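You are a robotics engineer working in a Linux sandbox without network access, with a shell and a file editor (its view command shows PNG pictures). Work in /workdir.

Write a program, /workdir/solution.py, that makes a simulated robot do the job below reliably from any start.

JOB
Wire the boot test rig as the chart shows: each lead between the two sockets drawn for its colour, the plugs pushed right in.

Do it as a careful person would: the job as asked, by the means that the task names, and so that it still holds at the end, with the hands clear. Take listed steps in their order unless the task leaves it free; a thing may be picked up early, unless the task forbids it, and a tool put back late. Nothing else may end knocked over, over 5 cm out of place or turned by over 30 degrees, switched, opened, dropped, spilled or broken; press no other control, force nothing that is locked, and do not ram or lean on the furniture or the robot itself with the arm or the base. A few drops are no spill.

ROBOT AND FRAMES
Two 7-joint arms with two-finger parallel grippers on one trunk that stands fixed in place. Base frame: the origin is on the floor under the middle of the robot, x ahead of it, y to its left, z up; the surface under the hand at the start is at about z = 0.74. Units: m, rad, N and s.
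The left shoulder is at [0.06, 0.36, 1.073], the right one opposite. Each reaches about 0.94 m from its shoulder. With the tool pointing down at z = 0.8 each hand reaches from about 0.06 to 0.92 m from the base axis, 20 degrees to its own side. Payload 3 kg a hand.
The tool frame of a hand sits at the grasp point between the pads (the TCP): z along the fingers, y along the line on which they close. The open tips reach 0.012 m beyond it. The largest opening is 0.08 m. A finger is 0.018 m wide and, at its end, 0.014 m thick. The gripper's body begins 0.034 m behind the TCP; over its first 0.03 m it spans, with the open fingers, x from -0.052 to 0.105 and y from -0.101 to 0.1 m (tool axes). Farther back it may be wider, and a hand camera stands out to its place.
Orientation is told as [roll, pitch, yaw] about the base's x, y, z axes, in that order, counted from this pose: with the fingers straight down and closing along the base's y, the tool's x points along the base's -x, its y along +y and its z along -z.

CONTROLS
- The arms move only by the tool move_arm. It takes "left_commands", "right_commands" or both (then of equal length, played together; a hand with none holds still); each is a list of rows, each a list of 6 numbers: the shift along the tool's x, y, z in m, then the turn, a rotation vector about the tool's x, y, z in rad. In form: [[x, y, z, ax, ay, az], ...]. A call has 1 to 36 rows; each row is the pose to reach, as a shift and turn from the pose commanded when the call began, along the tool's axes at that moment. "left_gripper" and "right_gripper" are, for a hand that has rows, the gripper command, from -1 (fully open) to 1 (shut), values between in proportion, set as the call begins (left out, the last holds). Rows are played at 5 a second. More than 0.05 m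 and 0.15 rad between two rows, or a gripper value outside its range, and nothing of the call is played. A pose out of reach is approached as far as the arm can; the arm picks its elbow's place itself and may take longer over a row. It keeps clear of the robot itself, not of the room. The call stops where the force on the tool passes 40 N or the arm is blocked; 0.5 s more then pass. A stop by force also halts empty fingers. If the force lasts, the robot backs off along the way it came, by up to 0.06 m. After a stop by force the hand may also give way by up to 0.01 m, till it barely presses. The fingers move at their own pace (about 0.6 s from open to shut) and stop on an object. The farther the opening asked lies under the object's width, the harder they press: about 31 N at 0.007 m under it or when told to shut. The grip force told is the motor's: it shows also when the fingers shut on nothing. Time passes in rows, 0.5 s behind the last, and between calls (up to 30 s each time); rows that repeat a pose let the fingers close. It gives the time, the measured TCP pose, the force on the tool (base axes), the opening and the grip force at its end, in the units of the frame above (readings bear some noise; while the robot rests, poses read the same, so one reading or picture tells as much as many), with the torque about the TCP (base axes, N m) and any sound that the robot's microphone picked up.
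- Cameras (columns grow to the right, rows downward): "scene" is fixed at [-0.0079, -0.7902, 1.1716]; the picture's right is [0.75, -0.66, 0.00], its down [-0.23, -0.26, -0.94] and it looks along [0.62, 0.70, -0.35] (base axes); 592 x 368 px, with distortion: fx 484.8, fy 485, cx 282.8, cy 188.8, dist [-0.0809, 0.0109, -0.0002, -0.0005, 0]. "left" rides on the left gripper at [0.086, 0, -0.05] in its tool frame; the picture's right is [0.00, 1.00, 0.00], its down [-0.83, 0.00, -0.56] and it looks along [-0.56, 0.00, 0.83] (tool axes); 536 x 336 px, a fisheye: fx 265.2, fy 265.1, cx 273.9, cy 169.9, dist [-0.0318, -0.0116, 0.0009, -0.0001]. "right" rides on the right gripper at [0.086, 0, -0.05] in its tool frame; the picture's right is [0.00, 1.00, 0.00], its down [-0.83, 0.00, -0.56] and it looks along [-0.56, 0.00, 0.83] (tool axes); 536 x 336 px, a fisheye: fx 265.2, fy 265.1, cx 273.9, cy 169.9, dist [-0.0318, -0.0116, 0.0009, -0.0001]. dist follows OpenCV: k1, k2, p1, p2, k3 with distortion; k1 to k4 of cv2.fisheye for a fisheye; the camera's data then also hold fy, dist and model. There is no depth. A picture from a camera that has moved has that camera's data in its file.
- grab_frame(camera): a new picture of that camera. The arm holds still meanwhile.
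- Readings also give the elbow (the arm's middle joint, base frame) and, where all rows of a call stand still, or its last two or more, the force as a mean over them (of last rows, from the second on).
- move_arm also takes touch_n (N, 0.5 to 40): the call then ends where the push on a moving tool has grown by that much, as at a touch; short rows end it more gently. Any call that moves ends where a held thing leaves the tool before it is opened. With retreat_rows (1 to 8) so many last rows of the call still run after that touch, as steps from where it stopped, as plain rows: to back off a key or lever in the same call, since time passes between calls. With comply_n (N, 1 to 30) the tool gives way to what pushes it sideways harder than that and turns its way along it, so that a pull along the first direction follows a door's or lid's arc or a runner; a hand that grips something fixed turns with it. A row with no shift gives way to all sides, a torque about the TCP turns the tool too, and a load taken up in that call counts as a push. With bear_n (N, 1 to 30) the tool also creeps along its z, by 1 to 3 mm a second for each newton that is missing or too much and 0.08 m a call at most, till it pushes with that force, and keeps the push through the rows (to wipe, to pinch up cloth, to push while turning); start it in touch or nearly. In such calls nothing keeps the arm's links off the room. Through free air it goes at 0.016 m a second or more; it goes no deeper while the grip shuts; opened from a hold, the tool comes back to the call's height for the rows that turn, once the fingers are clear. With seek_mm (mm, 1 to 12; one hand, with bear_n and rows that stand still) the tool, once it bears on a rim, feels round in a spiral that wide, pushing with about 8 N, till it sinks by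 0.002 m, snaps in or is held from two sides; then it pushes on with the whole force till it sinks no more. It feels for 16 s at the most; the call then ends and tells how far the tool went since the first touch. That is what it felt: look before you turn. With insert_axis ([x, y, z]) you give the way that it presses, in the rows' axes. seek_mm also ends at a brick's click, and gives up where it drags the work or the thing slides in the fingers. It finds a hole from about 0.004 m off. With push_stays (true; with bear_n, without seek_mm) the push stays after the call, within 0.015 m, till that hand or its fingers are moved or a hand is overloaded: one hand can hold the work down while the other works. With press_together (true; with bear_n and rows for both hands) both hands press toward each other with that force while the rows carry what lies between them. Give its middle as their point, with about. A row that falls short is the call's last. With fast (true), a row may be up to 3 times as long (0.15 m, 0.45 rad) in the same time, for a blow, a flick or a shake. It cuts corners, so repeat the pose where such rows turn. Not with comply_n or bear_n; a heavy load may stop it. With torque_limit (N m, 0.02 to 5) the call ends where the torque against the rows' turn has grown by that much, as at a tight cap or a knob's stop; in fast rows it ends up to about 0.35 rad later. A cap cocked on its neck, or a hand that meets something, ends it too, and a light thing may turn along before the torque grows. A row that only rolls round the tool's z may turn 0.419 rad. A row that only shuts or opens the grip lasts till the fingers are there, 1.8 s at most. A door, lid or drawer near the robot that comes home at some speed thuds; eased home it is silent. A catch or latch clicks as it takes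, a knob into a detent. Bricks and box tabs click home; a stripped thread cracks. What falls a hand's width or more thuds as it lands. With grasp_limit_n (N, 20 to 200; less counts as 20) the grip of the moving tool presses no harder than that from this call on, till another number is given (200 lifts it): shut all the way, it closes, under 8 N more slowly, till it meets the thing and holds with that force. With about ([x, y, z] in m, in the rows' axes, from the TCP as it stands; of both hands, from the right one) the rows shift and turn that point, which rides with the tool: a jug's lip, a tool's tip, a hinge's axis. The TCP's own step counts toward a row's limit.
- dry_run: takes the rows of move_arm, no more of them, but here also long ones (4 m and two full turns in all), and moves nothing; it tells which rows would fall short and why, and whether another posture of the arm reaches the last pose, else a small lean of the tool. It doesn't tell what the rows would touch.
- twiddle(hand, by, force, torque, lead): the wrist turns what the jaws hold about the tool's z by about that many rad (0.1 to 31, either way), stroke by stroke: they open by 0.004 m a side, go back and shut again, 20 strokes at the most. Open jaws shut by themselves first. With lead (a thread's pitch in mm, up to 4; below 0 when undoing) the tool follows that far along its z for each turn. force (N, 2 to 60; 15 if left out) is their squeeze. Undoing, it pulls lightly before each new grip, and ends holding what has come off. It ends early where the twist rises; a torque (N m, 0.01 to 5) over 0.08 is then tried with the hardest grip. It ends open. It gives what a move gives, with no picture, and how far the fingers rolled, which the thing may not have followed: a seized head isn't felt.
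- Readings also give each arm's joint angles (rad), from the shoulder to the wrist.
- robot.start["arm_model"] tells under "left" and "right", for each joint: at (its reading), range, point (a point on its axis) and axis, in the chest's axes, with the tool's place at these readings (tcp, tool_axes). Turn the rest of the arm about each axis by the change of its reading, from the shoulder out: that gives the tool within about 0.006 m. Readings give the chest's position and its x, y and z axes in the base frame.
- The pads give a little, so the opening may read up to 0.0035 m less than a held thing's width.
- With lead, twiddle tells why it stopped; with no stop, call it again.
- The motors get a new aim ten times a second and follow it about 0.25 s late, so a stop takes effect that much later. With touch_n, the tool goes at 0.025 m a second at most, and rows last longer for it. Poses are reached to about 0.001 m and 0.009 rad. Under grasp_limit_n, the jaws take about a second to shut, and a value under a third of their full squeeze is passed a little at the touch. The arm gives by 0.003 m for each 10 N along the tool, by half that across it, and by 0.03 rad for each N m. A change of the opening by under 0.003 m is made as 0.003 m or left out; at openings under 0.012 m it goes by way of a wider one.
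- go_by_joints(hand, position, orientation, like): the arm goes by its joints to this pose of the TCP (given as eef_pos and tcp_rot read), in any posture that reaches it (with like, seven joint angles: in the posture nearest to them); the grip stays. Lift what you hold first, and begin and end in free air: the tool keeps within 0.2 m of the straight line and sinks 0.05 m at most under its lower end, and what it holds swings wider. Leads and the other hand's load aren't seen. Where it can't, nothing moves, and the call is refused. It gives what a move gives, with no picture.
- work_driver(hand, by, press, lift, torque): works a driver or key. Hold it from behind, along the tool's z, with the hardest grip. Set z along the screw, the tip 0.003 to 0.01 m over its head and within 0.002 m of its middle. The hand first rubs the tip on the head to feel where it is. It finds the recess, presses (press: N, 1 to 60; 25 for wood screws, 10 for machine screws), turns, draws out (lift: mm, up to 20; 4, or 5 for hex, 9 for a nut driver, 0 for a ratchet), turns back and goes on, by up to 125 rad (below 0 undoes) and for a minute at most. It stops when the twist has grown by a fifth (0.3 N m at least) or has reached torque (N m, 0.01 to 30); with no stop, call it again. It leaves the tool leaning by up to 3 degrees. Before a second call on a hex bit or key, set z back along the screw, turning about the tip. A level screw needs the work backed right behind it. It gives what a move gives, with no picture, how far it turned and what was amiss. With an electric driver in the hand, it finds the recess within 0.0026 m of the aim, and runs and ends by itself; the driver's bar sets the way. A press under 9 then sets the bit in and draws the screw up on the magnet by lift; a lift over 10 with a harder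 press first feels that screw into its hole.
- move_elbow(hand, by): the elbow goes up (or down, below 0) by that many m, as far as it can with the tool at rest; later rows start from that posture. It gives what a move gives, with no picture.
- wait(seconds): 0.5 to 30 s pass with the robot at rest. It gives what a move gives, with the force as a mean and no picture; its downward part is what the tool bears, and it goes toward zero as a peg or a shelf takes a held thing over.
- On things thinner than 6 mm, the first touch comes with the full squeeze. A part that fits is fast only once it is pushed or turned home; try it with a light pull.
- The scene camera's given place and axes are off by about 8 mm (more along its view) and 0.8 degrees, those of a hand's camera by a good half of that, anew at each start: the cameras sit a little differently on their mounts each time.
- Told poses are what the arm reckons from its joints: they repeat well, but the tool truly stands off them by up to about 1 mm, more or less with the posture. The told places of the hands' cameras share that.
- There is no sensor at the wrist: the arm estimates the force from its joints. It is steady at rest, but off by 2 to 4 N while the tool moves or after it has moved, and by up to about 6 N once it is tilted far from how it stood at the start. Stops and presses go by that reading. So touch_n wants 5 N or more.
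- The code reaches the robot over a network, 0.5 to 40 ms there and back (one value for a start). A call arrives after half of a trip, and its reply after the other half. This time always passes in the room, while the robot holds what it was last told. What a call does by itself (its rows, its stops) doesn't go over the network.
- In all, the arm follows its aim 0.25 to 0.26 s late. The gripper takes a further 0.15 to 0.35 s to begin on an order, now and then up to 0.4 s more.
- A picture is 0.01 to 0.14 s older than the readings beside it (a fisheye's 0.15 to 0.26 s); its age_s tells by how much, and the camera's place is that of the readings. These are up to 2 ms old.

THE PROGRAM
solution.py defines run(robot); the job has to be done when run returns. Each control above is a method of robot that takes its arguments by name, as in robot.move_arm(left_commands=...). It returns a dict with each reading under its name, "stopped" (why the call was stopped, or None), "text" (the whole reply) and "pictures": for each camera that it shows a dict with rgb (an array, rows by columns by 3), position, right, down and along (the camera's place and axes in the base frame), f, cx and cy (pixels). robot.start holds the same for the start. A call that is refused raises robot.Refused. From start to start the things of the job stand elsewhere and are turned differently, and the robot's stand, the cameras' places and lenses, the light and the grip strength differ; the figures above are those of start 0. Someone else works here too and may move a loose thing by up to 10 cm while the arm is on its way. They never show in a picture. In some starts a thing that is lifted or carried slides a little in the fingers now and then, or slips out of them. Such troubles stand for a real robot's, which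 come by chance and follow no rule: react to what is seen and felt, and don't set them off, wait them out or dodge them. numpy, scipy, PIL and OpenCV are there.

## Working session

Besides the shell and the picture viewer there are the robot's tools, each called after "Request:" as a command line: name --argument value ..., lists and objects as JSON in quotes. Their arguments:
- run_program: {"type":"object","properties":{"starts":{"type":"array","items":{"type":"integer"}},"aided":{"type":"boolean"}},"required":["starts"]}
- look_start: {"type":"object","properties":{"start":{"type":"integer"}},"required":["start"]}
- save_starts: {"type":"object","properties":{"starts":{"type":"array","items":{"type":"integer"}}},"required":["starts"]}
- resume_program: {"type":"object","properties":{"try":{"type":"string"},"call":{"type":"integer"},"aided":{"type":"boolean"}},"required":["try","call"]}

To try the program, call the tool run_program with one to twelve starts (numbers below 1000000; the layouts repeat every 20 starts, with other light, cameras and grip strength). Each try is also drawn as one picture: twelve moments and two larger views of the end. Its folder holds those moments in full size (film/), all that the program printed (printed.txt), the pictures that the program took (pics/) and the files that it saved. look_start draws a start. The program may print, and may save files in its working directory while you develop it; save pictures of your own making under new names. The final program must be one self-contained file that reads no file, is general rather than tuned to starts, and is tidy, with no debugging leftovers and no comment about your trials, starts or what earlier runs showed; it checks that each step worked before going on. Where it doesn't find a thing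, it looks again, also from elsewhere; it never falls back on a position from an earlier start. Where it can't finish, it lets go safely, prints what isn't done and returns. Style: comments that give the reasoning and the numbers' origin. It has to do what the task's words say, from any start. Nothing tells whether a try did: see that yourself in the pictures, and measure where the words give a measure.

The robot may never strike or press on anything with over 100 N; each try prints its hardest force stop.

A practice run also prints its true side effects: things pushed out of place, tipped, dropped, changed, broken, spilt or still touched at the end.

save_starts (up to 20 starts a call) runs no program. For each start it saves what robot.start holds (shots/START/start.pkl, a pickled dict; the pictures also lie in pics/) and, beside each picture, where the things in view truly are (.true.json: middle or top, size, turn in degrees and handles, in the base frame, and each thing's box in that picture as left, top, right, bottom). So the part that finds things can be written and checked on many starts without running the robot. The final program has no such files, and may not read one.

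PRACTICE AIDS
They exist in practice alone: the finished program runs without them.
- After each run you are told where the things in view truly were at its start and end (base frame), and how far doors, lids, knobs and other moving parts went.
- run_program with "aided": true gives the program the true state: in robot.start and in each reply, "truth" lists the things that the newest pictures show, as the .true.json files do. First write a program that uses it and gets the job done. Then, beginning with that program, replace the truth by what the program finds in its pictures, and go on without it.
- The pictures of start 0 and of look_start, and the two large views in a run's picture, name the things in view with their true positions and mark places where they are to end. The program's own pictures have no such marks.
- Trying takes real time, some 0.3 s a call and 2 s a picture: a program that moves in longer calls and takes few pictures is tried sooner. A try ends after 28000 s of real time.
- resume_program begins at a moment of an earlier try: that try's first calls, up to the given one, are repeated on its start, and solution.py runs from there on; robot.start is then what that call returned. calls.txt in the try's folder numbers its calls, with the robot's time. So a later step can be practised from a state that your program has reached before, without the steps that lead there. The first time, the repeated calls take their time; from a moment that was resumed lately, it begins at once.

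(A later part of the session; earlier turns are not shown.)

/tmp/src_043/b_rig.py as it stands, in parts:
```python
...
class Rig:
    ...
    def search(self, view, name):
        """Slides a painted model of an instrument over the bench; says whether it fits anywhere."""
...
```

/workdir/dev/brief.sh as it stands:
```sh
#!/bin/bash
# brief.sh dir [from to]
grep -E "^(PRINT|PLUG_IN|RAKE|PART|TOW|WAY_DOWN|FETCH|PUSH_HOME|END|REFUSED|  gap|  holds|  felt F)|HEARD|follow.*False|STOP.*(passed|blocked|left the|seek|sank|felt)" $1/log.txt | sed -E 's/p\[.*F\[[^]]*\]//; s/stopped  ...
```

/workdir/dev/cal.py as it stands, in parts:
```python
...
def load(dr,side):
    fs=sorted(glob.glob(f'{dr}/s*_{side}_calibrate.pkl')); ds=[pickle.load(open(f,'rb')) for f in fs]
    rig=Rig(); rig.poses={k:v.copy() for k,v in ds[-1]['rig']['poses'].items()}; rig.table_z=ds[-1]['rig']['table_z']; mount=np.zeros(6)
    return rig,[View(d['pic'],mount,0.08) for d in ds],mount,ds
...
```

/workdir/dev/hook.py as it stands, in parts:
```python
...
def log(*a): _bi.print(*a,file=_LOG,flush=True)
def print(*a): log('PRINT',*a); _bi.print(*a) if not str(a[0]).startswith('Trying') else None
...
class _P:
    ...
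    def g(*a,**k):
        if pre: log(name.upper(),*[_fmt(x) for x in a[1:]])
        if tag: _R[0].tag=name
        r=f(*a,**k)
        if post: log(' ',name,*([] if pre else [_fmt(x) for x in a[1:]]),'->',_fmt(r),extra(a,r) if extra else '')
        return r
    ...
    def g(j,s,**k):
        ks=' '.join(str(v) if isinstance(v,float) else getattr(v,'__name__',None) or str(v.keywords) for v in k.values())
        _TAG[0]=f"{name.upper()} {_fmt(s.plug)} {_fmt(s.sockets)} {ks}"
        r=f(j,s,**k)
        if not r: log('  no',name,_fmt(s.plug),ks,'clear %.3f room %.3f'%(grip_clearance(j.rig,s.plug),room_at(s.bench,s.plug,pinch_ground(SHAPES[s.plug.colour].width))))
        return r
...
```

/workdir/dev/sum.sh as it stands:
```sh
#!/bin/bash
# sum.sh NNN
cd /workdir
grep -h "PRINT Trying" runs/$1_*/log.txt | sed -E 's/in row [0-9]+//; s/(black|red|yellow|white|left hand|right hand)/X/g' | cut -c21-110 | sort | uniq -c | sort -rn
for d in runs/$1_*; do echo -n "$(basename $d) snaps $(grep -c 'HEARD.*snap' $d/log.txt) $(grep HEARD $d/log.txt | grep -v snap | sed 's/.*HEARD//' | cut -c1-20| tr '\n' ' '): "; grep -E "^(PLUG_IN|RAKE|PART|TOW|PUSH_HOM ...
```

Request:
run_program --starts '[6004,6005,6006,6007,6009,6010,7010,6000,6001,6002,6017,6019]'

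```text
start 6004: the program ran to its end; ended at 1160 s after 536 calls; force stops 3, the hardest at 40 N; side effects: none; picture: runs/043_start6004/film.png
truly, at the start (base frame, m): black lead middle [0.52, 0.312, 0.743]; black test plug middle [0.461, 0.151, 0.746], turned -12.0 degrees; black test plug middle [0.507, 0.141, 0.746], turned -12.0 degrees; red lead middle [0.527, -0.15, 0.743]; red test plug middle [0.481, -0.044, 0.746], turned 33.0 degrees; red test plug middle [0.521, -0.017, 0.746], turned 33.0 degrees; yellow lead middle [0.407, 0.164, 0.743]; yellow test plug middle [0.39, 0.035, 0.746], turned 3.0 degrees; yellow test plug middle [0.438, 0.038, 0.746], turned 3.0 degrees; white lead middle [0.428, -0.232, 0.742]; white data plug middle [0.358, -0.079, 0.744], turned 16.0 degrees; white data plug middle [0.404, -0.066, 0.744], turned 16.0 degrees; boot dock middle [0.632, -0.225, 0.774], turned -108.0 degrees; ammeter middle [0.65, -0.046, 0.782], turned -96.0 degrees; bench supply middle [0.666, 0.14, 0.787], turned -88.0 degrees; wiring chart middle [0.888, -0.08, 0.917], turned -102.0 degrees
truly, at the end (base frame, m): black lead middle [0.449, -0.029, 0.752]; black test plug middle [0.581, -0.213, 0.774], turned 84.0 degrees; black test plug middle [0.587, 0.162, 0.774], turned 89.0 degrees; red lead middle [0.477, 0.077, 0.756]; red test plug middle [0.583, 0.086, 0.774], turned -91.0 degrees; red test plug middle [0.605, -0.001, 0.774], turned -97.0 degrees; yellow lead middle [0.469, -0.095, 0.762]; yellow test plug middle [0.585, -0.171, 0.774], turned 83.0 degrees; yellow test plug middle [0.599, -0.042, 0.774], turned 83.0 degrees; white lead middle [0.461, -0.029, 0.757]; white data plug middle [0.582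, 0.199, 0.774], turned -86.0 degrees; white data plug middle [0.571, -0.256, 0.774], turned -101.0 degrees
All eight plugs are home.

start 6005: the program ran to its end; ended at 901 s after 405 calls; force stops 0; side effects: none; picture: runs/043_start6005/film.png
truly, at the start (base frame, m): black lead middle [0.566, 0.24, 0.743]; black test plug middle [0.567, 0.068, 0.746], turned 8.0 degrees; black test plug middle [0.614, 0.075, 0.746], turned 8.0 degrees; red lead middle [0.611, -0.236, 0.743]; red test plug middle [0.588, -0.108, 0.746], turned -1.0 degrees; red test plug middle [0.636, -0.108, 0.746], turned -1.0 degrees; yellow lead middle [0.501, 0.225, 0.743]; yellow test plug middle [0.474, 0.098, 0.746], turned -1.0 degrees; yellow test plug middle [0.522, 0.097, 0.746], turned -1.0 degrees; white lead middle [0.553, -0.31, 0.742]; white data plug middle [0.49, -0.155, 0.744], turned 14.0 degrees; white data plug middle [0.537, -0.143, 0.744], turned 14.0 degrees; boot dock middle [0.79, -0.152, 0.774], turned -84.0 degrees; ammeter middle [0.771, 0.004, 0.782], turned -86.0 degrees; bench supply middle [0.74, 0.183, 0.787], turned -79.0 degrees; wiring chart middle [0.973, 0.002, 0.917], turned -83.0 degrees
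truly, at the end (base frame, m): black lead middle [0.557, -0.003, 0.753]; black test plug middle [0.701, -0.161, 0.774], turned 96.0 degrees; black test plug middle [0.648, 0.184, 0.774], turned 101.0 degrees; red lead middle [0.566, 0.021, 0.753]; red test plug middle [0.663, 0.11, 0.774], turned -79.0 degrees; red test plug middle [0.678, 0.041, 0.774], turned -87.0 degrees; yellow lead middle [0.572, -0.066, 0.761]; yellow test plug middle [0.681, -0.001, 0.774], turned 94.0 degrees; yellow test plug middle [0.695, -0.12, 0.774], turned 96.0 degrees; white lead middle [0.553, -0.016, 0.761]; white data plug middle [0.637, 0.221, 0.774], turned -78.0 degrees; white data plug middle [0.702, -0.206, 0.774], turned -85.0 degrees
All eight plugs are home.

start 6006: the program ran to its end; ended at 1448 s after 803 calls; force stops 0; side effects: none; picture: runs/043_start6006/film.png
truly, at the start (base frame, m): black lead middle [0.441, 0.231, 0.743]; black test plug middle [0.508, 0.084, 0.746], turned 28.0 degrees; black test plug middle [0.556, 0.092, 0.746], turned 33.0 degrees; red lead middle [0.5, -0.217, 0.743]; red test plug middle [0.489, -0.087, 0.746], turned -6.0 degrees; red test plug middle [0.537, -0.092, 0.746], turned -6.0 degrees; yellow lead middle [0.394, 0.208, 0.744]; yellow test plug middle [0.361, 0.086, 0.746], turned 0.0 degrees; yellow test plug middle [0.408, 0.076, 0.746], turned -1.0 degrees; white lead middle [0.405, -0.36, 0.742]; white data plug middle [0.372, -0.195, 0.744], turned 3.0 degrees; white data plug middle [0.42, -0.193, 0.744], turned 3.0 degrees; boot dock middle [0.661, -0.236, 0.774], turned -98.0 degrees; bench supply middle [0.694, 0.103, 0.787], turned -87.0 degrees; ammeter middle [0.704, -0.067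, 0.782], turned -87.0 degrees
truly, at the end (base frame, m): black lead middle [0.441, -0.039, 0.753]; black test plug middle [0.576, -0.2, 0.774], turned 83.0 degrees; black test plug middle [0.602, 0.116, 0.774], turned 94.0 degrees; red lead middle [0.485, -0.005, 0.755]; red test plug middle [0.608, 0.041, 0.774], turned -86.0 degrees; red test plug middle [0.61, -0.029, 0.774], turned -87.0 degrees; yellow lead middle [0.475, -0.115, 0.755]; yellow test plug middle [0.581, -0.158, 0.774], turned 83.0 degrees; yellow test plug middle [0.613, -0.07, 0.774], turned 92.0 degrees; white lead middle [0.467, -0.04, 0.757]; white data plug middle [0.595, 0.152, 0.773], turned -82.0 degrees; white data plug middle [0.565, -0.247, 0.774], turned -89.0 degrees; scrap tray middle [0.602, 0.864, 0.752], turned -87.0 degrees
All eight plugs are home.

start 6007: the program ran to its end; ended at 1009 s after 460 calls; force stops 0; side effects: none; picture: runs/043_start6007/film.png
truly, at the start (base frame, m): black lead middle [0.594, 0.153, 0.743]; black test plug middle [0.586, -0.019, 0.746], turned 7.0 degrees; black test plug middle [0.635, -0.014, 0.746], turned 6.0 degrees; red lead middle [0.616, -0.259, 0.743]; red test plug middle [0.592, -0.135, 0.746], turned 7.0 degrees; red test plug middle [0.64, -0.129, 0.746], turned 7.0 degrees; yellow lead middle [0.559, 0.147, 0.745]; yellow test plug middle [0.474, 0.047, 0.746], turned -30.0 degrees; yellow test plug middle [0.514, 0.027, 0.746], turned -30.0 degrees; white lead middle [0.49, -0.316, 0.742]; white data plug middle [0.475, -0.149, 0.744], turned -3.0 degrees; white data plug middle [0.523, -0.151, 0.744], turned -3.0 degrees; bench supply middle [0.783, 0.043, 0.787], turned -95.0 degrees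; boot dock middle [0.741, -0.288, 0.774], turned -99.0 degrees; ammeter middle [0.796, -0.124, 0.782], turned -93.0 degrees
truly, at the end (base frame, m): black lead middle [0.553, -0.086, 0.769]; black test plug middle [0.669, -0.276, 0.774], turned 83.0 degrees; black test plug middle [0.698, 0.066, 0.774], turned 86.0 degrees; red lead middle [0.566, -0.058, 0.756]; red test plug middle [0.692, -0.01, 0.774], turned -94.0 degrees; red test plug middle [0.69, -0.103, 0.774], turned -83.0 degrees; yellow lead middle [0.572, -0.178, 0.759]; yellow test plug middle [0.695, -0.145, 0.774], turned 97.0 degrees; yellow test plug middle [0.674, -0.235, 0.774], turned 84.0 degrees; white lead middle [0.558, -0.1, 0.756]; white data plug middle [0.696, 0.103, 0.773], turned -91.0 degrees; white data plug middle [0.658, -0.322, 0.773], turned -92.0 degrees
All eight plugs are home.

start 6009: the program ran to its end; ended at 1012 s after 428 calls; force stops 0; side effects: none; picture: runs/043_start6009/film.png
truly, at the start (base frame, m): black lead middle [0.571, 0.272, 0.743]; black test plug middle [0.545, 0.102, 0.746], turned -1.0 degrees; black test plug middle [0.593, 0.102, 0.746], turned 0.0 degrees; red lead middle [0.503, -0.144, 0.747]; red test plug middle [0.538, -0.028, 0.747], turned -31.0 degrees; red test plug middle [0.584, -0.034, 0.746], turned -30.0 degrees; yellow lead middle [0.498, 0.098, 0.743]; yellow test plug middle [0.438, -0.017, 0.746], turned -17.0 degrees; yellow test plug middle [0.484, -0.031, 0.746], turned -17.0 degrees; white lead middle [0.536, -0.271, 0.742]; white data plug middle [0.448, -0.123, 0.744], turned 26.0 degrees; white data plug middle [0.485, -0.117, 0.744], turned 19.0 degrees; bench supply middle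 [0.75, 0.139, 0.787], turned -84.0 degrees; boot dock middle [0.771, -0.203, 0.774], turned -90.0 degrees; ammeter middle [0.762, -0.04, 0.782], turned -91.0 degrees
truly, at the end (base frame, m): black lead middle [0.53, -0.049, 0.754]; black test plug middle [0.682, -0.2, 0.774], turned 90.0 degrees; black test plug middle [0.66, 0.151, 0.774], turned 95.0 degrees; red lead middle [0.555, 0.013, 0.772]; red test plug middle [0.666, 0.075, 0.774], turned -85.0 degrees; red test plug middle [0.674, 0.005, 0.774], turned 88.0 degrees; yellow lead middle [0.569, -0.117, 0.765]; yellow test plug middle [0.681, -0.158, 0.774], turned -90.0 degrees; yellow test plug middle [0.673, -0.037, 0.774], turned -91.0 degrees; white lead middle [0.55, -0.04, 0.759]; white data plug middle [0.653, 0.187, 0.774], turned -81.0 degrees; white data plug middle [0.678, -0.245, 0.774], turned -91.0 degrees
All eight plugs are home.

start 6010: the program ran to its end; ended at 1433 s after 646 calls; force stops 2, the hardest at 51 N; side effects: none; picture: runs/043_start6010/film.png
truly, at the start (base frame, m): black lead middle [0.486, 0.202, 0.744]; black test plug middle [0.441, 0.037, 0.746], turned -1.0 degrees; black test plug middle [0.489, 0.031, 0.746], turned -5.0 degrees; red lead middle [0.548, -0.302, 0.743]; red test plug middle [0.506, -0.193, 0.746], turned 30.0 degrees; red test plug middle [0.547, -0.169, 0.746], turned 30.0 degrees; yellow lead middle [0.446, 0.061, 0.744]; yellow test plug middle [0.371, -0.045, 0.746], turned -21.0 degrees; yellow test plug middle [0.414, -0.065, 0.746], turned -23.0 degrees; white lead middle [0.322, -0.305, 0.742]; white data plug middle [0.328, -0.137, 0.744], turned -10.0 degrees; white data plug middle [0.375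, -0.146, 0.744], turned -10.0 degrees; bench supply middle [0.648, 0.051, 0.787], turned -81.0 degrees; boot dock middle [0.661, -0.3, 0.774], turned -99.0 degrees; ammeter middle [0.679, -0.131, 0.782], turned -94.0 degrees; wiring chart middle [0.872, -0.183, 0.917], turned -91.0 degrees
truly, at the end (base frame, m): black lead middle [0.43, -0.111, 0.753]; black test plug middle [0.577, -0.28, 0.774], turned 86.0 degrees; black test plug middle [0.575, 0.06, 0.774], turned 98.0 degrees; red lead middle [0.474, -0.013, 0.756]; red test plug middle [0.586, -0.015, 0.774], turned -82.0 degrees; red test plug middle [0.591, -0.085, 0.774], turned -94.0 degrees; yellow lead middle [0.493, -0.122, 0.769]; yellow test plug middle [0.58, -0.238, 0.774], turned 86.0 degrees; yellow test plug middle [0.588, -0.127, 0.774], turned -94.0 degrees; white lead middle [0.443, -0.12, 0.756]; white data plug middle [0.564, 0.095, 0.774], turned -77.0 degrees; white data plug middle [0.571, -0.325, 0.774], turned -94.0 degrees
All eight plugs are home.

start 7010: the program ran to its end; ended at 1056 s after 478 calls; force stops 1, the hardest at 40 N; side effects: none; picture: runs/043_start7010/film.png
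truly, at the start (base frame, m): black lead middle [0.486, 0.202, 0.744]; black test plug middle [0.441, 0.037, 0.746], turned -1.0 degrees; black test plug middle [0.489, 0.031, 0.746], turned -5.0 degrees; red lead middle [0.548, -0.302, 0.743]; red test plug middle [0.506, -0.193, 0.746], turned 30.0 degrees; red test plug middle [0.547, -0.169, 0.746], turned 30.0 degrees; yellow lead middle [0.446, 0.061, 0.744]; yellow test plug middle [0.371, -0.045, 0.746], turned -21.0 degrees; yellow test plug middle [0.414, -0.065, 0.746], turned -23.0 degrees; white lead middle [0.322, -0.305, 0.742]; white data plug middle [0.328, -0.137, 0.744], turned -10.0 degrees; white data plug middle [0.375, -0.146, 0.744], turned -10.0 degrees; bench supply middle [0.648, 0.051, 0.787], turned -81.0 degrees; boot dock middle [0.661, -0.299, 0.774], turned -99.0 degrees; ammeter middle [0.679, -0.131, 0.782], turned -94.0 degrees
truly, at the end (base frame, m): black lead middle [0.483, -0.111, 0.774]; black test plug middle [0.57, 0.056, 0.774], turned -80.0 degrees; black test plug middle [0.572, -0.283, 0.774], turned 81.0 degrees; red lead middle [0.506, -0.095, 0.76]; red test plug middle [0.583, -0.019, 0.774], turned -80.0 degrees; red test plug middle [0.591, -0.084, 0.774], turned -94.0 degrees; yellow lead middle [0.462, -0.16, 0.755]; yellow test plug middle [0.579, -0.242, 0.774], turned 81.0 degrees; yellow test plug middle [0.588, -0.126, 0.774], turned 86.0 degrees; white lead middle [0.436, -0.118, 0.753]; white data plug middle [0.559, 0.092, 0.774], turned -77.0 degrees; white data plug middle [0.561, -0.327, 0.775], turned -99.0 degrees
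All eight plugs are home.

start 6000: the program ran to its end; ended at 861 s after 374 calls; force stops 0; side effects: none; picture: runs/043_start6000/film.png
truly, at the start (base frame, m): black lead middle [0.451, 0.084, 0.743]; black test plug middle [0.484, -0.084, 0.746], turned 19.0 degrees; black test plug middle [0.529, -0.068, 0.746], turned 19.0 degrees; red lead middle [0.532, -0.358, 0.743]; red test plug middle [0.479, -0.244, 0.746], turned 22.0 degrees; red test plug middle [0.524, -0.226, 0.746], turned 22.0 degrees; yellow lead middle [0.366, 0.099, 0.743]; yellow test plug middle [0.402, -0.025, 0.746], turned 27.0 degrees; yellow test plug middle [0.445, -0.003, 0.746], turned 27.0 degrees; white lead middle [0.412, -0.366, 0.742]; white data plug middle [0.34, -0.214, 0.744], turned 17.0 degrees; white data plug middle [0.386, -0.2, 0.744], turned 17.0 degrees; bench supply middle [0.696, 0.015, 0.787], turned -91.0 degrees; boot dock middle [0.662, -0.316, 0.774], turned -102.0 degrees; ammeter middle [0.685, -0.156, 0.782], turned -96.0 degrees; wiring chart middle [0.871, -0.17, 0.917], turned -95.0 degrees
truly, at the end (base frame, m): black lead middle [0.459, -0.103, 0.753]; black test plug middle [0.574, -0.296, 0.774], turned 78.0 degrees; black test plug middle [0.606, 0.036, 0.774], turned 89.0 degrees; red lead middle [0.48, -0.085, 0.756]; red test plug middle [0.605, -0.04, 0.774], turned -91.0 degrees; red test plug middle [0.6, -0.105, 0.774], turned -96.0 degrees; yellow lead middle [0.465, -0.188, 0.758]; yellow test plug middle [0.583, -0.255, 0.774], turned 78.0 degrees; yellow test plug middle [0.594, -0.146, 0.774], turned 84.0 degrees; white lead middle [0.458, -0.12, 0.753]; white data plug middle [0.602,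 0.073, 0.774], turned -89.0 degrees; white data plug middle [0.561, -0.339, 0.774], turned -102.0 degrees
All eight plugs are home.

start 6001: the program ran to its end; ended at 978 s after 425 calls; force stops 0; side effects: none; picture: runs/043_start6001/film.png
truly, at the start (base frame, m): black lead middle [0.624, 0.205, 0.743]; black test plug middle [0.582, 0.038, 0.746], turned -6.0 degrees; black test plug middle [0.63, 0.033, 0.746], turned -6.0 degrees; red lead middle [0.567, -0.271, 0.743]; red test plug middle [0.533, -0.145, 0.746], turned 4.0 degrees; red test plug middle [0.581, -0.142, 0.746], turned 4.0 degrees; yellow lead middle [0.523, 0.207, 0.743]; yellow test plug middle [0.471, 0.088, 0.746], turned -13.0 degrees; yellow test plug middle [0.518, 0.078, 0.746], turned -13.0 degrees; white lead middle [0.487, -0.246, 0.742]; white data plug middle [0.441, -0.096, 0.744], turned 27.0 degrees; white data plug middle [0.484, -0.074, 0.744], turned 27.0 degrees; bench supply middle [0.754, 0.133, 0.787], turned -91.0 degrees; boot dock middle [0.754, -0.209, 0.774], turned -98.0 degrees; ammeter middle [0.776, -0.04, 0.782], turned -89.0 degrees
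truly, at the end (base frame, m): black lead middle [0.553, -0.021, 0.757]; black test plug middle [0.688, -0.209, 0.774], turned 90.0 degrees; black test plug middle [0.679, 0.156, 0.774], turned 86.0 degrees; red lead middle [0.555, 0.032, 0.756]; red test plug middle [0.673, 0.08, 0.774], turned -94.0 degrees; red test plug middle [0.686, 0.001, 0.774], turned -89.0 degrees; yellow lead middle [0.594, -0.124, 0.763]; yellow test plug middle [0.687, -0.167, 0.774], turned 91.0 degrees; yellow test plug middle [0.686, -0.041, 0.774], turned 90.0 degrees; white lead middle [0.568, -0.028, 0.752]; white data plug middle [0.677, 0.193, 0.774], turned -90.0 degrees; white data plug middle [0.685, -0.253, 0.774], turned -92.0 degrees
All eight plugs are home.

start 6002: the program ran to its end; ended at 1366 s after 569 calls; force stops 1, the hardest at 40 N; side effects: none; picture: runs/043_start6002/film.png
truly, at the start (base frame, m): black lead middle [0.493, 0.179, 0.743]; black test plug middle [0.502, 0.008, 0.746], turned 11.0 degrees; black test plug middle [0.549, 0.017, 0.746], turned 11.0 degrees; red lead middle [0.555, -0.269, 0.743]; red test plug middle [0.517, -0.145, 0.746], turned 6.0 degrees; red test plug middle [0.565, -0.14, 0.746], turned 6.0 degrees; yellow lead middle [0.397, -0.008, 0.743]; yellow test plug middle [0.4, -0.138, 0.746], turned 12.0 degrees; yellow test plug middle [0.447, -0.128, 0.746], turned 12.0 degrees; white lead middle [0.441, -0.401, 0.742]; white data plug middle [0.402, -0.238, 0.744], turned 5.0 degrees; white data plug middle [0.45, -0.233, 0.744], turned 5.0 degrees; bench supply middle [0.709, 0.042, 0.787], turned -85.0 degrees; boot dock middle [0.693, -0.298, 0.774], turned -96.0 degrees; ammeter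 middle [0.72, -0.14, 0.782], turned -97.0 degrees
truly, at the end (base frame, m): black lead middle [0.511, -0.107, 0.749]; black test plug middle [0.617, 0.053, 0.774], turned 95.0 degrees; black test plug middle [0.613, -0.286, 0.774], turned 83.0 degrees; red lead middle [0.506, -0.064, 0.755]; red test plug middle [0.624, -0.022, 0.774], turned -85.0 degrees; red test plug middle [0.636, -0.088, 0.774], turned -97.0 degrees; yellow lead middle [0.5, -0.175, 0.758]; yellow test plug middle [0.616, -0.244, 0.774], turned 83.0 degrees; yellow test plug middle [0.631, -0.129, 0.774], turned 83.0 degrees; white lead middle [0.518, -0.098, 0.76]; white data plug middle [0.603, -0.329, 0.774], turned -101.0 degrees; white data plug middle [0.61, 0.091, 0.774], turned 96.0 degrees
All eight plugs are home.

start 6017: the program ran to its end; ended at 2065 s after 885 calls; force stops 0; side effects: none; picture: runs/043_start6017/film.png
truly, at the start (base frame, m): black lead middle [0.424, 0.101, 0.745]; black test plug middle [0.458, -0.065, 0.746], turned 20.0 degrees; black test plug middle [0.503, -0.048, 0.746], turned 20.0 degrees; red lead middle [0.517, -0.258, 0.743]; red test plug middle [0.509, -0.132, 0.746], turned 0.0 degrees; red test plug middle [0.556, -0.132, 0.746], turned 0.0 degrees; yellow lead middle [0.433, 0.156, 0.743]; yellow test plug middle [0.382, 0.037, 0.746], turned -12.0 degrees; yellow test plug middle [0.429, 0.026, 0.746], turned -12.0 degrees; white lead middle [0.316, -0.306, 0.739]; white data plug middle [0.342, -0.14, 0.744], turned -17.0 degrees; white data plug middle [0.387, -0.155, 0.744], turned -17.0 degrees; boot dock middle [0.642, -0.255, 0.774], turned -94.0 degrees; ammeter middle [0.676, -0.091,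 0.782], turned -90.0 degrees; bench supply middle [0.655, 0.088, 0.787], turned -87.0 degrees; wiring chart middle [0.875, -0.125, 0.917], turned -88.0 degrees
truly, at the end (base frame, m): black lead middle [0.445, -0.083, 0.759]; black test plug middle [0.563, -0.233, 0.774], turned 88.0 degrees; black test plug middle [0.565, 0.101, 0.774], turned -86.0 degrees; red lead middle [0.455, -0.008, 0.757]; red test plug middle [0.57, 0.025, 0.774], turned -86.0 degrees; red test plug middle [0.59, -0.051, 0.774], turned -88.0 degrees; yellow lead middle [0.55, -0.119, 0.77]; yellow test plug middle [0.565, -0.191, 0.774], turned 88.0 degrees; yellow test plug middle [0.591, -0.093, 0.774], turned -89.0 degrees; white lead middle [0.443, -0.061, 0.758]; white data plug middle [0.558, 0.137, 0.773], turned -82.0 degrees; white data plug middle [0.558, -0.277, 0.773], turned -95.0 degrees; scrap tray middle [0.606, 0.843, 0.752], turned -88.0 degrees
All eight plugs are home.

start 6019: the program ran to its end; ended at 920 s after 397 calls; force stops 0; side effects: none; picture: runs/043_start6019/film.png
truly, at the start (base frame, m): black lead middle [0.633, 0.194, 0.743]; black test plug middle [0.587, 0.044, 0.746], turned -32.0 degrees; black test plug middle [0.628, 0.019, 0.746], turned -32.0 degrees; red lead middle [0.627, -0.259, 0.743]; red test plug middle [0.577, -0.139, 0.746], turned 12.0 degrees; red test plug middle [0.624, -0.13, 0.746], turned 12.0 degrees; yellow lead middle [0.51, 0.091, 0.743]; yellow test plug middle [0.483, -0.036, 0.746], turned -1.0 degrees; yellow test plug middle [0.531, -0.037, 0.746], turned -1.0 degrees; white lead middle [0.451, -0.274, 0.742]; white data plug middle [0.46, -0.106, 0.744], turned -12.0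 degrees; white data plug middle [0.508, -0.116, 0.744], turned -12.0 degrees; bench supply middle [0.803, 0.144, 0.787], turned -85.0 degrees; boot dock middle [0.801, -0.202, 0.774], turned -94.0 degrees; ammeter middle [0.811, -0.03, 0.782], turned -92.0 degrees
truly, at the end (base frame, m): black lead middle [0.608, -0.018, 0.753]; black test plug middle [0.711, 0.155, 0.774], turned 95.0 degrees; black test plug middle [0.716, -0.198, 0.774], turned 88.0 degrees; red lead middle [0.603, 0.015, 0.753]; red test plug middle [0.718, 0.079, 0.774], turned -85.0 degrees; red test plug middle [0.722, 0.015, 0.774], turned -92.0 degrees; yellow lead middle [0.596, -0.094, 0.756]; yellow test plug middle [0.717, -0.156, 0.774], turned 88.0 degrees; yellow test plug middle [0.72, -0.027, 0.774], turned 88.0 degrees; white lead middle [0.625, -0.026, 0.756]; white data plug middle [0.71, -0.242, 0.774], turned -94.0 degrees; white data plug middle [0.704, 0.192, 0.774], turned -84.0 degrees
All eight plugs are home.
```

```bash
cd /workdir && dev/sum.sh 043
```

```text
      4 the fingers missed the lead, or caught another one too
      3 the X stopped: out of reach
      3 a finger came down on something thicker than a cable
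      2 the X plug did not go into its socket
      1 the fingers find no X plug at the socket
      1 the X stopped: stopped  (X): the held thing left the tool; the commanded pose is now the m
      1 the X stopped: stopped  (X): the force on the tool changed by as much as was asked; the co
      1 the X plug is not held properly
      1 the X plug did not snap in
043_start6000 snaps 8 : B bn B rk rn R R W W Y yb Y 
043_start6001 snaps 8 : bk bk B bn B rk rb R R W W Y yu Y 
043_start6002 snaps 8  thud  : B bk B rk R R P wb W wu W * W * wb wn * wn wb W yb yb Y yn Y 
043_start6004 snaps 8 : bk bb B P B rk rn R R W * W W Y * Y P yb Y 
043_start6005 snaps 8 : bk B bn B rk rp ru R R W W Y Y 
043_start6006 snaps 9  thud   pop STOP 13 (left): : rk R R Y yu Y B bb B W W * W P P ~ * P * wn * wn W 
043_start6007 snaps 8 : rk R R Y yb yu ~ Y B bb B W ~ * W W 
043_start6009 snaps 8 : bb B B R rn R W wn W yb ~ yu Y ya * yb Y 
043_start6010 snaps 8  thud STOP 16 (right : rk R R yb Y yn yn Y bb B bu bu B W ~ * wn W wb * W P P P P 
043_start6017 snaps 8 : B bn B rk rk R rn R W wb * wn W Y yc ya yn ~ yp yp yn yh * yb yb yb yb yb yb yk yb yk yb yh yb Y 
043_start6019 snaps 8 : B bk bb B R R W W yu Y yu yb Y 
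043_start7010 snaps 8 : rk R R Y Y bc B bb * bu B W wb ~ wu W * wb W 
```

```bash
cd /workdir && dev/brief.sh runs/043_start6006 11 50; dev/brief.sh runs/043_start6010 15 60; dev/brief.sh runs/043_start6017 13 50
```

```text
PLUG_IN <black [0.508, -0.131] 0 s1.00 n27>  left (dock -) +snap@616.7
PLUG_IN <white [0.372, -0.195] 93 s1.14 n45>  right (supply USB) +snap@704.8
PLUG_IN <white [0.419, -0.193] 93 s1.14 n50>  right (dock USB) back
  #347 760.1 r n4 {'right_gripper': -1.0}  T[-0.04, 0.07, 0.08] w0.08 HEARD thud 
! the right hand stopped: out of reach
PLUG_IN <white [0.501, -0.255] 18 s1.12 n46>  left (dock USB) +snap@869.3
  holds (dock USB) -> False 
PUSH_HOME (dock USB) white 0.0035
PUSH_HOME (dock USB) white 0.0035
  holds (dock USB) 0.0300 -> False 
WAY_DOWN 0.7547
! the white plug did not snap in
  gap (dock USB) white -> 0.0110 
PUSH_HOME (dock USB) white 0.0110
! the fingers find no white plug at the socket
TOW <white [0.533, -0.252] -1 s0.99 n50> neck} left 
  #630 1172.2 l n19 {'touch_n': 6.0}  T[-0.11, 0.07, -0.01] w0.013 HEARD pop STOP 13 (left): touch
! the fingers missed the lead, or caught another one too
TOW <white [0.535, -0.213] 33 s1.04 n47> neck} left 
PLUG_IN <white [0.388, -0.174] 47 s1.14 n50>  left (dock USB) +snap@1363.9
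  holds (dock USB) -> True 
PRINT All eight plugs are home.
END sim 1447.6 calls 803 cpu 85
PLUG_IN <black [0.399, -0.031] -1 s1.16 n50>  left (supply -) +snap@848.7
PLUG_IN <white [0.375, -0.145] 80 s1.13 n46>  right (dock USB)
  #396 896.2 r n36 {'touch_n': 8.0}  T[-0.34, -0.2, 0.09] w0.0 HEARD thud STOP 16 (right): the held 
WAY_DOWN 0.7547
! the right hand stopped:  16 (right hand): the held thing left the tool; the commanded pose is now 
TOW <white [0.329, -0.136] 79 s1.08 n46> neck} right 
PLUG_IN <white [0.404, -0.092] 19 s1.14 n29>  right (supply USB) +snap@1032.8
TOW <white [0.383, -0.18] 7 s1.09 n50> body right 
! a finger came down on something thicker than a cable
PLUG_IN <white [0.376, -0.214] -19 s1.14 n50>  right (dock USB)
  gap (dock USB) white -> 0.0055 
PUSH_HOME (dock USB) white 0.0055
  gap (dock USB) white -> 0.0050 
PUSH_HOME (dock USB) white 0.0050
  #566 1271.8 r n2   T[0.27, -0.09, 0.35] w0.0022  STOP 2 (right): LIMIT 51 N 
  gap (dock USB) white -> 0.0020 
  holds (dock USB) 0.0300 -> True 
  gap (dock USB) white -> 0.0025 
PUSH_HOME (dock USB) white 0.0035
  #600 1340.3 r n8   T[-0.35, -0.15, 0.2] w0.0022  STOP 8 (right): LIMIT 40 N 
  gap (dock USB) white -> 0.0045 
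PUSH_HOME (dock USB) white 0.0045 +snap@1387.7
PRINT All eight plugs are home.
END sim 1432.8 calls 646 cpu 58
! a finger came down on something thicker than a cable
TOW <white [0.394, -0.161] 31 s1.07 n50> neck} right 
PLUG_IN <white [0.44, -0.129] -2 s1.13 n34>  right (dock USB) +snap@757.2
PLUG_IN <yellow [0.383, 0.05] -101 s1.17 n49>  left (dock +) back +snap@858.5
  holds (dock +) -> True 
TOW <yellow [0.44, 0.025] 8 s0.96 n50> cable left 
TOW <yellow [0.512, -0.183] 81 s1.17 n34> {'room': 0.0} left 
TOW <yellow [0.429, -0.153] 137 s0.73 n29> neck} left 
WAY_DOWN 0.7520
PART <yellow [0.427, -0.176] 156 s0.84 n27>  left 
PART <yellow [0.43, -0.175] 122 s0.93 n43>  left 
TOW <yellow [0.414, -0.186] 120 s0.92 n43> neck} left 
TOW <yellow [0.383, -0.142] 131 s0.00 n55> blind right 
! the fingers missed the lead, or caught another one too
TOW <yellow [0.398, -0.142] 162 s0.82 n22> body right 
TOW <yellow [0.43, -0.098] -111 s1.19 n50> body right 
TOW <yellow [0.471, -0.106] -140 s0.93 n35> body left 
TOW <yellow [0.495, -0.131] -18 s0.90 n11> body left 
TOW <yellow [0.496, -0.078] 3 s0.80 n10> body left 
TOW <yellow [0.368, -0.242] 12 s1.01 n12> body left 
RAKE <yellow [0.479, -0.129] -118 s1.17 n13>  left 
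TOW <yellow [0.447, -0.13] -103 s0.89 n13> body left 
RAKE <yellow [0.481, -0.09] -81 s1.17 n13>  left 
TOW <yellow [0.442, -0.093] -88 s0.87 n9> body left 
TOW <yellow [0.552, -0.088] 31 s0.00 n50> blind left 
TOW <yellow [0.485, -0.333] 32 s1.10 n32> body right 
PLUG_IN <yellow [0.46, -0.12] 57 s1.04 n50>  right (ammeter COM) back +snap@2017.9
PRINT All eight plugs are home.
END sim 2064.9 calls 885 cpu 100
```

```bash
cd /workdir && sh() { sed -n "$2,$3p" runs/$1/log.txt | grep -vE "PIC|follow" | sed -E 's/ T\[[^]]*\]//; s/\{.touch_n.: /t/; s/ +/ /g; s/ \((left|right)\): touch//' | cut -c1-${4:-135}; }; for d in 043_start6006 043_start6004 043_start6002 039_start1004; do for n in $(grep -n "stopped: out of reach" runs/$d/log.txt | cut -d: -f1); do echo "== $d"; m=$(head -$n runs/$d/log.txt | grep -nE "^(INSERT|TOUCH_DOWN)" | tail -1 | cut -d: -f1); sh $d $m $((n-4)); done; done
```

```text
== 043_start6006
INSERT (dock USB) white 0.0000
 #340 749.7 r n36 t8.0} p[0.4726, -0.2372, 0.8756] r[0.0, -0.44, 0.44] F[-0.8, 0.1, -2.8] w0.0152 
 #341 751.9 r n9 t8.0} p[0.4998, -0.2414, 0.8759] r[0.01, -0.44, -0.2] F[-0.1, -1.5, -2.4] w0.0152 
 #343 753.1 r n7 p[0.5066, -0.2454, 0.8645] r[0.02, -0.43, -0.22] F[-0.8, -0.8, -1.7] w0.0152 
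LAY_DOWN [0.449, -0.231, 0.755, -0.252, 0.436]
 #344 756.8 r n15 t8.0} p[0.4485, -0.2335, 0.876] r[0.01, -0.44, -0.25] F[0.9, -0.8, -2.1] w0.0152 
 #345 757.5 r n21 t8.0} p[0.4486, -0.2335, 0.876] r[0.01, -0.43, -0.25] F[0.9, -0.8, -2.0] w0.0152 
 #346 758.2 r n1 p[0.4481, -0.2336, 0.8794] r[0.01, -0.44, -0.25] F[0.7, -0.2, -2.0] w0.0152 
 #347 760.1 r n4 {'right_gripper': -1.0} p[0.4482, -0.2336, 0.8794] r[0.01, -0.44, -0.25] F[1.0, -0.2, -2.0] w0.08 HEARD thud 
== 043_start6004
INSERT (supply USB) white 0.0000
 #268 580.8 r n36 t8.0} p[0.3817, -0.0349, 0.8755] r[-0.0, -0.44, 1.53] F[-1.3, 0.7, 0.1] w0.015 
 #269 588.6 r n36 t8.0} p[0.4531, 0.1293, 0.875] r[-0.0, -0.44, 0.44] F[1.0, -0.2, 0.3] w0.015 
 #270 589.9 r n15 t8.0} p[0.459, 0.1402, 0.8752] r[-0.0, -0.44, 0.37] F[-0.6, 2.8, -1.3] w0.015 
LAY_DOWN [0.477, 0.001, 0.755, 0.048, 0.436]
 #271 596.4 r n30 t8.0} p[0.4759, 0.0011, 0.875] r[0.0, -0.43, 0.05] F[0.4, 2.7, 0.8] w0.015 
 #272 601.2 r n21 t8.0} p[0.4775, 0.0011, 0.7725] r[0.0, -0.44, 0.04] F[2.5, 0.4, 1.4] w0.015 
 #273 603.7 r n10 t6.0} p[0.4773, 0.001, 0.7589] r[0.0, -0.44, 0.04] F[0.6, 2.2, 0.3] w0.015 
 #274 605.6 r n4 {'right_gripper': -1.0} p[0.4773, 0.0009, 0.7589] r[0.0, -0.44, 0.04] F[0.7, 2.2, 0.5] w0.0795 
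== 039_start1004
INSERT (supply USB) white 0.0000
 #255 564.2 r n36 t8.0} p[0.3854, -0.0325, 0.8749] r[0.0, -0.44, 1.5] F[-1.2, -3.1, -2.6] w0.0151 
 #256 572.0 r n36 t8.0} p[0.4595, 0.131, 0.8749] r[0.0, -0.44, 0.43] F[0.5, -3.3, -1.3] w0.0151 
 #257 573.2 r n14 t8.0} p[0.4634, 0.1397, 0.8748] r[0.0, -0.44, 0.36] F[-0.5, -2.4, -2.3] w0.0151 
LAY_DOWN [0.469, -0.003, 0.755, 0.064, 0.436]
 #258 579.8 r n30 t8.0} p[0.4691, -0.0022, 0.8748] r[0.0, -0.44, 0.06] F[-1.1, -0.7, -0.6] w0.0151 
 #259 584.5 r n21 t8.0} p[0.4693, -0.0032, 0.7728] r[0.0, -0.44, 0.06] F[-0.2, -0.8, 0.5] w0.0151 
 #260 587.1 r n10 t6.0} p[0.4698, -0.0023, 0.7594] r[-0.0, -0.44, 0.07] F[0.2, -1.2, 2.6] w0.0151 
 #261 589.0 r n4 {'right_gripper': -1.0} p[0.4699, -0.0023, 0.759] r[-0.0, -0.44, 0.07] F[-0.2, -0.9, 1.0] w0.0798 
```

```bash
cd /workdir && python - <<'P'
import pickle,glob,numpy as np
s=pickle.load(open(glob.glob('/workdir/shots/*/start.pkl')[0],'rb'))
for side in ('left','right'):
    m=s['arm_model'][side]; print(side,[j['range'] for j in m['joints']] if 'joints' in m else m.keys())
last=None
for f in sorted(glob.glob('/workdir/runs/043_start6006/s*right*.pkl')):
    d=pickle.load(open(f,'rb'))['last']
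    if 600<d['time']<770: print(f.split('/')[-1][:-4],d['time'],d['right_eef_pos'],round(d['right_tcp_rot'][2],2),np.round(d['right_joint angles'],2).tolist(),np.round(d['right_elbow'],2).tolist())
P
grep -n "dry" runs/043_start6006/log.txt | cut -c1-170
```

```text
left dict_keys(['at', 'range', 'point', 'axis', 'slides', 'tcp', 'tool_axes'])
right dict_keys(['at', 'range', 'point', 'axis', 'slides', 'tcp', 'tool_axes'])
s061_right_overview 648.9 [0.4627, -0.059, 1.0256] -0.04 [-0.13, -0.01, 0.74, 2.17, 0.13, 1.12, 0.58] [0.13, -0.31, 1.39]
s062_right_close_view 652.4 [0.4128, -0.1977, 0.892] -0.04 [-0.22, 0.04, 0.6, 2.51, 0.16, 0.96, 0.31] [0.15, -0.33, 1.39]
s063_right_insert 688.5 [0.5094, 0.1492, 0.8733] 0.07 [1.77, 0.88, -0.93, 1.89, 0.65, 0.48, 0.51] [0.07, -0.08, 1.24]
s064_right_insert 690.9 [0.5445, 0.1508, 0.8141] 0.07 [1.59, 1.0, -0.79, 1.76, 0.7, 0.41, 0.47] [0.11, -0.06, 1.2]
s065_right_gap 719.3 [0.5747, 0.1032, 0.8861] 0.07 [1.29, 0.85, -0.75, 1.51, 0.67, 1.12, 0.3] [0.19, -0.11, 1.24]
s066_right_overview 722.4 [0.4632, -0.0585, 1.0264] -0.05 [1.77, -0.01, -1.16, 2.17, 0.1, 1.12, 0.61] [0.13, -0.32, 1.39]
s067_right_close_view 725.9 [0.4604, -0.1956, 0.8916] -0.04 [1.45, 0.33, -1.12, 2.34, 0.49, 1.09, 0.02] [0.15, -0.23, 1.36]
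s068_right_insert 751.9 [0.4998, -0.2414, 0.8759] -0.2 [2.86, -0.39, -2.26, 2.45, 1.66, -0.58, -1.08] [0.24, -0.35, 1.34]
s069_right_overview 768.3 [0.4111, -0.2253, 0.99] -0.23 [2.68, 0.16, -2.14, 2.39, 2.85, -0.57, -2.13] [0.08, -0.3, 1.39]
568:  dry right hand would fall short: row 2, 5, 6 (row 2: joint 1 at its end (1 is at the shoulder); short by 0.004 m and 0.017 rad; anothe
```

```bash
cd /workdir && python - <<'P'
import pickle,glob,numpy as np
s=pickle.load(open(glob.glob('/workdir/shots/*/start.pkl')[0],'rb')); print(s['arm_model']['right']['range'])
for side in ('left','right'):
    J=np.array([pickle.load(open(f,'rb'))['last'][side+'_joint angles'] for f in glob.glob(f'/workdir/runs/04[03]*/s*{side}_overview.pkl')])
    print(side,len(J))
    for name,v in (('j1',J[:,0]),('j3',J[:,2]),('j1-j3',J[:,0]-J[:,2]),('j5',J[:,4]),('j6',J[:,5])):
        h,e=np.histogram(v,np.arange(-6,6.1,0.5)); print(' ',name,{float(a):int(b) for a,b in zip(e,h) if b})
P
```

```text
[[-2.86234, 2.86234], [-1.72788, 1.72788], [-2.86234, 2.86234], [0.10472, 3.03687], [-2.86234, 2.86234], [-0.57596, 3.12414], [-3.64774, 2.07694]]
left 227
  j1 {-2.0: 17, -1.5: 7, -0.5: 18, 0.0: 61, 0.5: 43, 1.0: 45, 1.5: 29, 2.0: 5, 2.5: 2}
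  j3 {-2.0: 4, -1.5: 24, -1.0: 31, -0.5: 36, 0.0: 49, 0.5: 57, 1.0: 2, 1.5: 6, 2.0: 18}
  j1-j3 {-4.5: 10, -4.0: 8, -3.5: 2, -3.0: 4, -1.5: 7, -1.0: 34, -0.5: 27, 0.0: 34, 0.5: 17, 1.0: 12, 1.5: 24, 2.0: 19, 2.5: 16, 3.0: 5, 3.5: 6, 4.5: 2}
  j5 {-1.5: 2, -1.0: 2, -0.5: 72, 0.0: 104, 0.5: 46, 1.0: 1}
  j6 {0.5: 16, 1.0: 208, 1.5: 3}
right 186
  j1 {-2.5: 5, -1.5: 4, -1.0: 7, -0.5: 21, 0.0: 63, 0.5: 11, 1.0: 26, 1.5: 16, 2.0: 30, 2.5: 3}
  j3 {-2.5: 3, -2.0: 21, -1.5: 26, -1.0: 28, -0.5: 4, 0.0: 49, 0.5: 39, 1.0: 7, 1.5: 4, 2.0: 5}
  j1-j3 {-4.5: 5, -3.5: 2, -3.0: 2, -2.5: 3, -2.0: 4, -1.5: 1, -1.0: 30, -0.5: 41, 0.0: 13, 0.5: 6, 1.0: 1, 1.5: 14, 2.0: 15, 2.5: 14, 3.0: 6, 3.5: 14, 4.0: 12, 4.5: 3}
  j5 {-2.0: 1, -1.5: 1, -1.0: 9, -0.5: 25, 0.0: 128, 0.5: 16, 2.0: 5, 2.5: 1}
  j6 {-1.0: 1, 0.0: 6, 1.0: 175, 1.5: 4}
```

```bash
cd /workdir && python - <<'P'
import pickle,glob,numpy as np,re,collections
C=collections.Counter()
for d in sorted(glob.glob('/workdir/runs/04[03]_*')+glob.glob('/workdir/runs/03[259]_*')):
    key=None
    for l in open(d+'/log.txt'):
        if 'PIC' in l and 'overview' in l:
            f=l.split()[-1]; side=f.split('_')[1]; J=pickle.load(open(f'{d}/{f}.pkl','rb'))['last'][side+'_joint angles']
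            key=(side,'wound' if abs(J[0]-J[2])>2 or abs(J[4])>1.5 else 'fresh'); C[key+('n',)]+=1; seen=False
        elif key and l.startswith('  dry '+key[0]) and not seen:
            seen=True; g=re.search(r'\(row \d+: ([^(;]*)',l); C[key+('dry',g.group(1)[:22] if g else '')]+=1
        elif key and 'stopped: out of reach' in l: C[key+('REAL',)]+=1; print(d[-14:],key,np.round(J,1))
for k in sorted(C): print(k,C[k])
P
```

```text
ns/032_start24 ('right', 'wound') [ 2.3  0.4 -1.7  2.2  0.6  1.2  0.4]
ns/035_start53 ('right', 'fresh') [ 1.   0.  -0.5  2.2  0.1  1.1  0.5]
/039_start1004 ('right', 'wound') [ 2.3  0.3 -1.6  2.2  0.5  1.2  0.5]
/039_start2010 ('right', 'wound') [ 1.8 -0.5 -1.2  2.3 -0.4  1.2  0.9]
/043_start6004 ('right', 'wound') [ 2.3  0.3 -1.6  2.2  0.4  1.2  0.6]
/043_start6006 ('right', 'wound') [ 1.8 -0.  -1.2  2.2  0.1  1.1  0.6]
/043_start7010 ('right', 'wound') [ 1.8 -0.5 -1.2  2.3 -0.4  1.2  0.9]
('left', 'fresh', 'dry', 'joint 7 at its end ') 1
('left', 'fresh', 'dry', 'the arm is stretched') 56
('left', 'fresh', 'n') 363
('left', 'wound', 'dry', 'joint 1 at its end ') 2
('left', 'wound', 'dry', 'joint 3, 7 at its end ') 1
('left', 'wound', 'dry', 'the arm is stretched') 5
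('left', 'wound', 'dry', 'the arm would meet the') 1
('left', 'wound', 'n') 151
('right', 'fresh', 'REAL') 1
('right', 'fresh', 'dry', 'the arm is stretched') 9
('right', 'fresh', 'n') 283
('right', 'wound', 'REAL') 6
('right', 'wound', 'dry', 'joint 1 at its end ') 16
('right', 'wound', 'dry', 'joint 1, 2 at its end ') 2
('right', 'wound', 'dry', 'joint 2, 7 at its end ') 1
('right', 'wound', 'dry', 'joint 5, 6 at its end ') 1
('right', 'wound', 'dry', 'joint 6 at its end ') 1
('right', 'wound', 'dry', 'the arm is stretched') 10
('right', 'wound', 'dry', 'the arm would meet the') 1
('right', 'wound', 'n') 205
```

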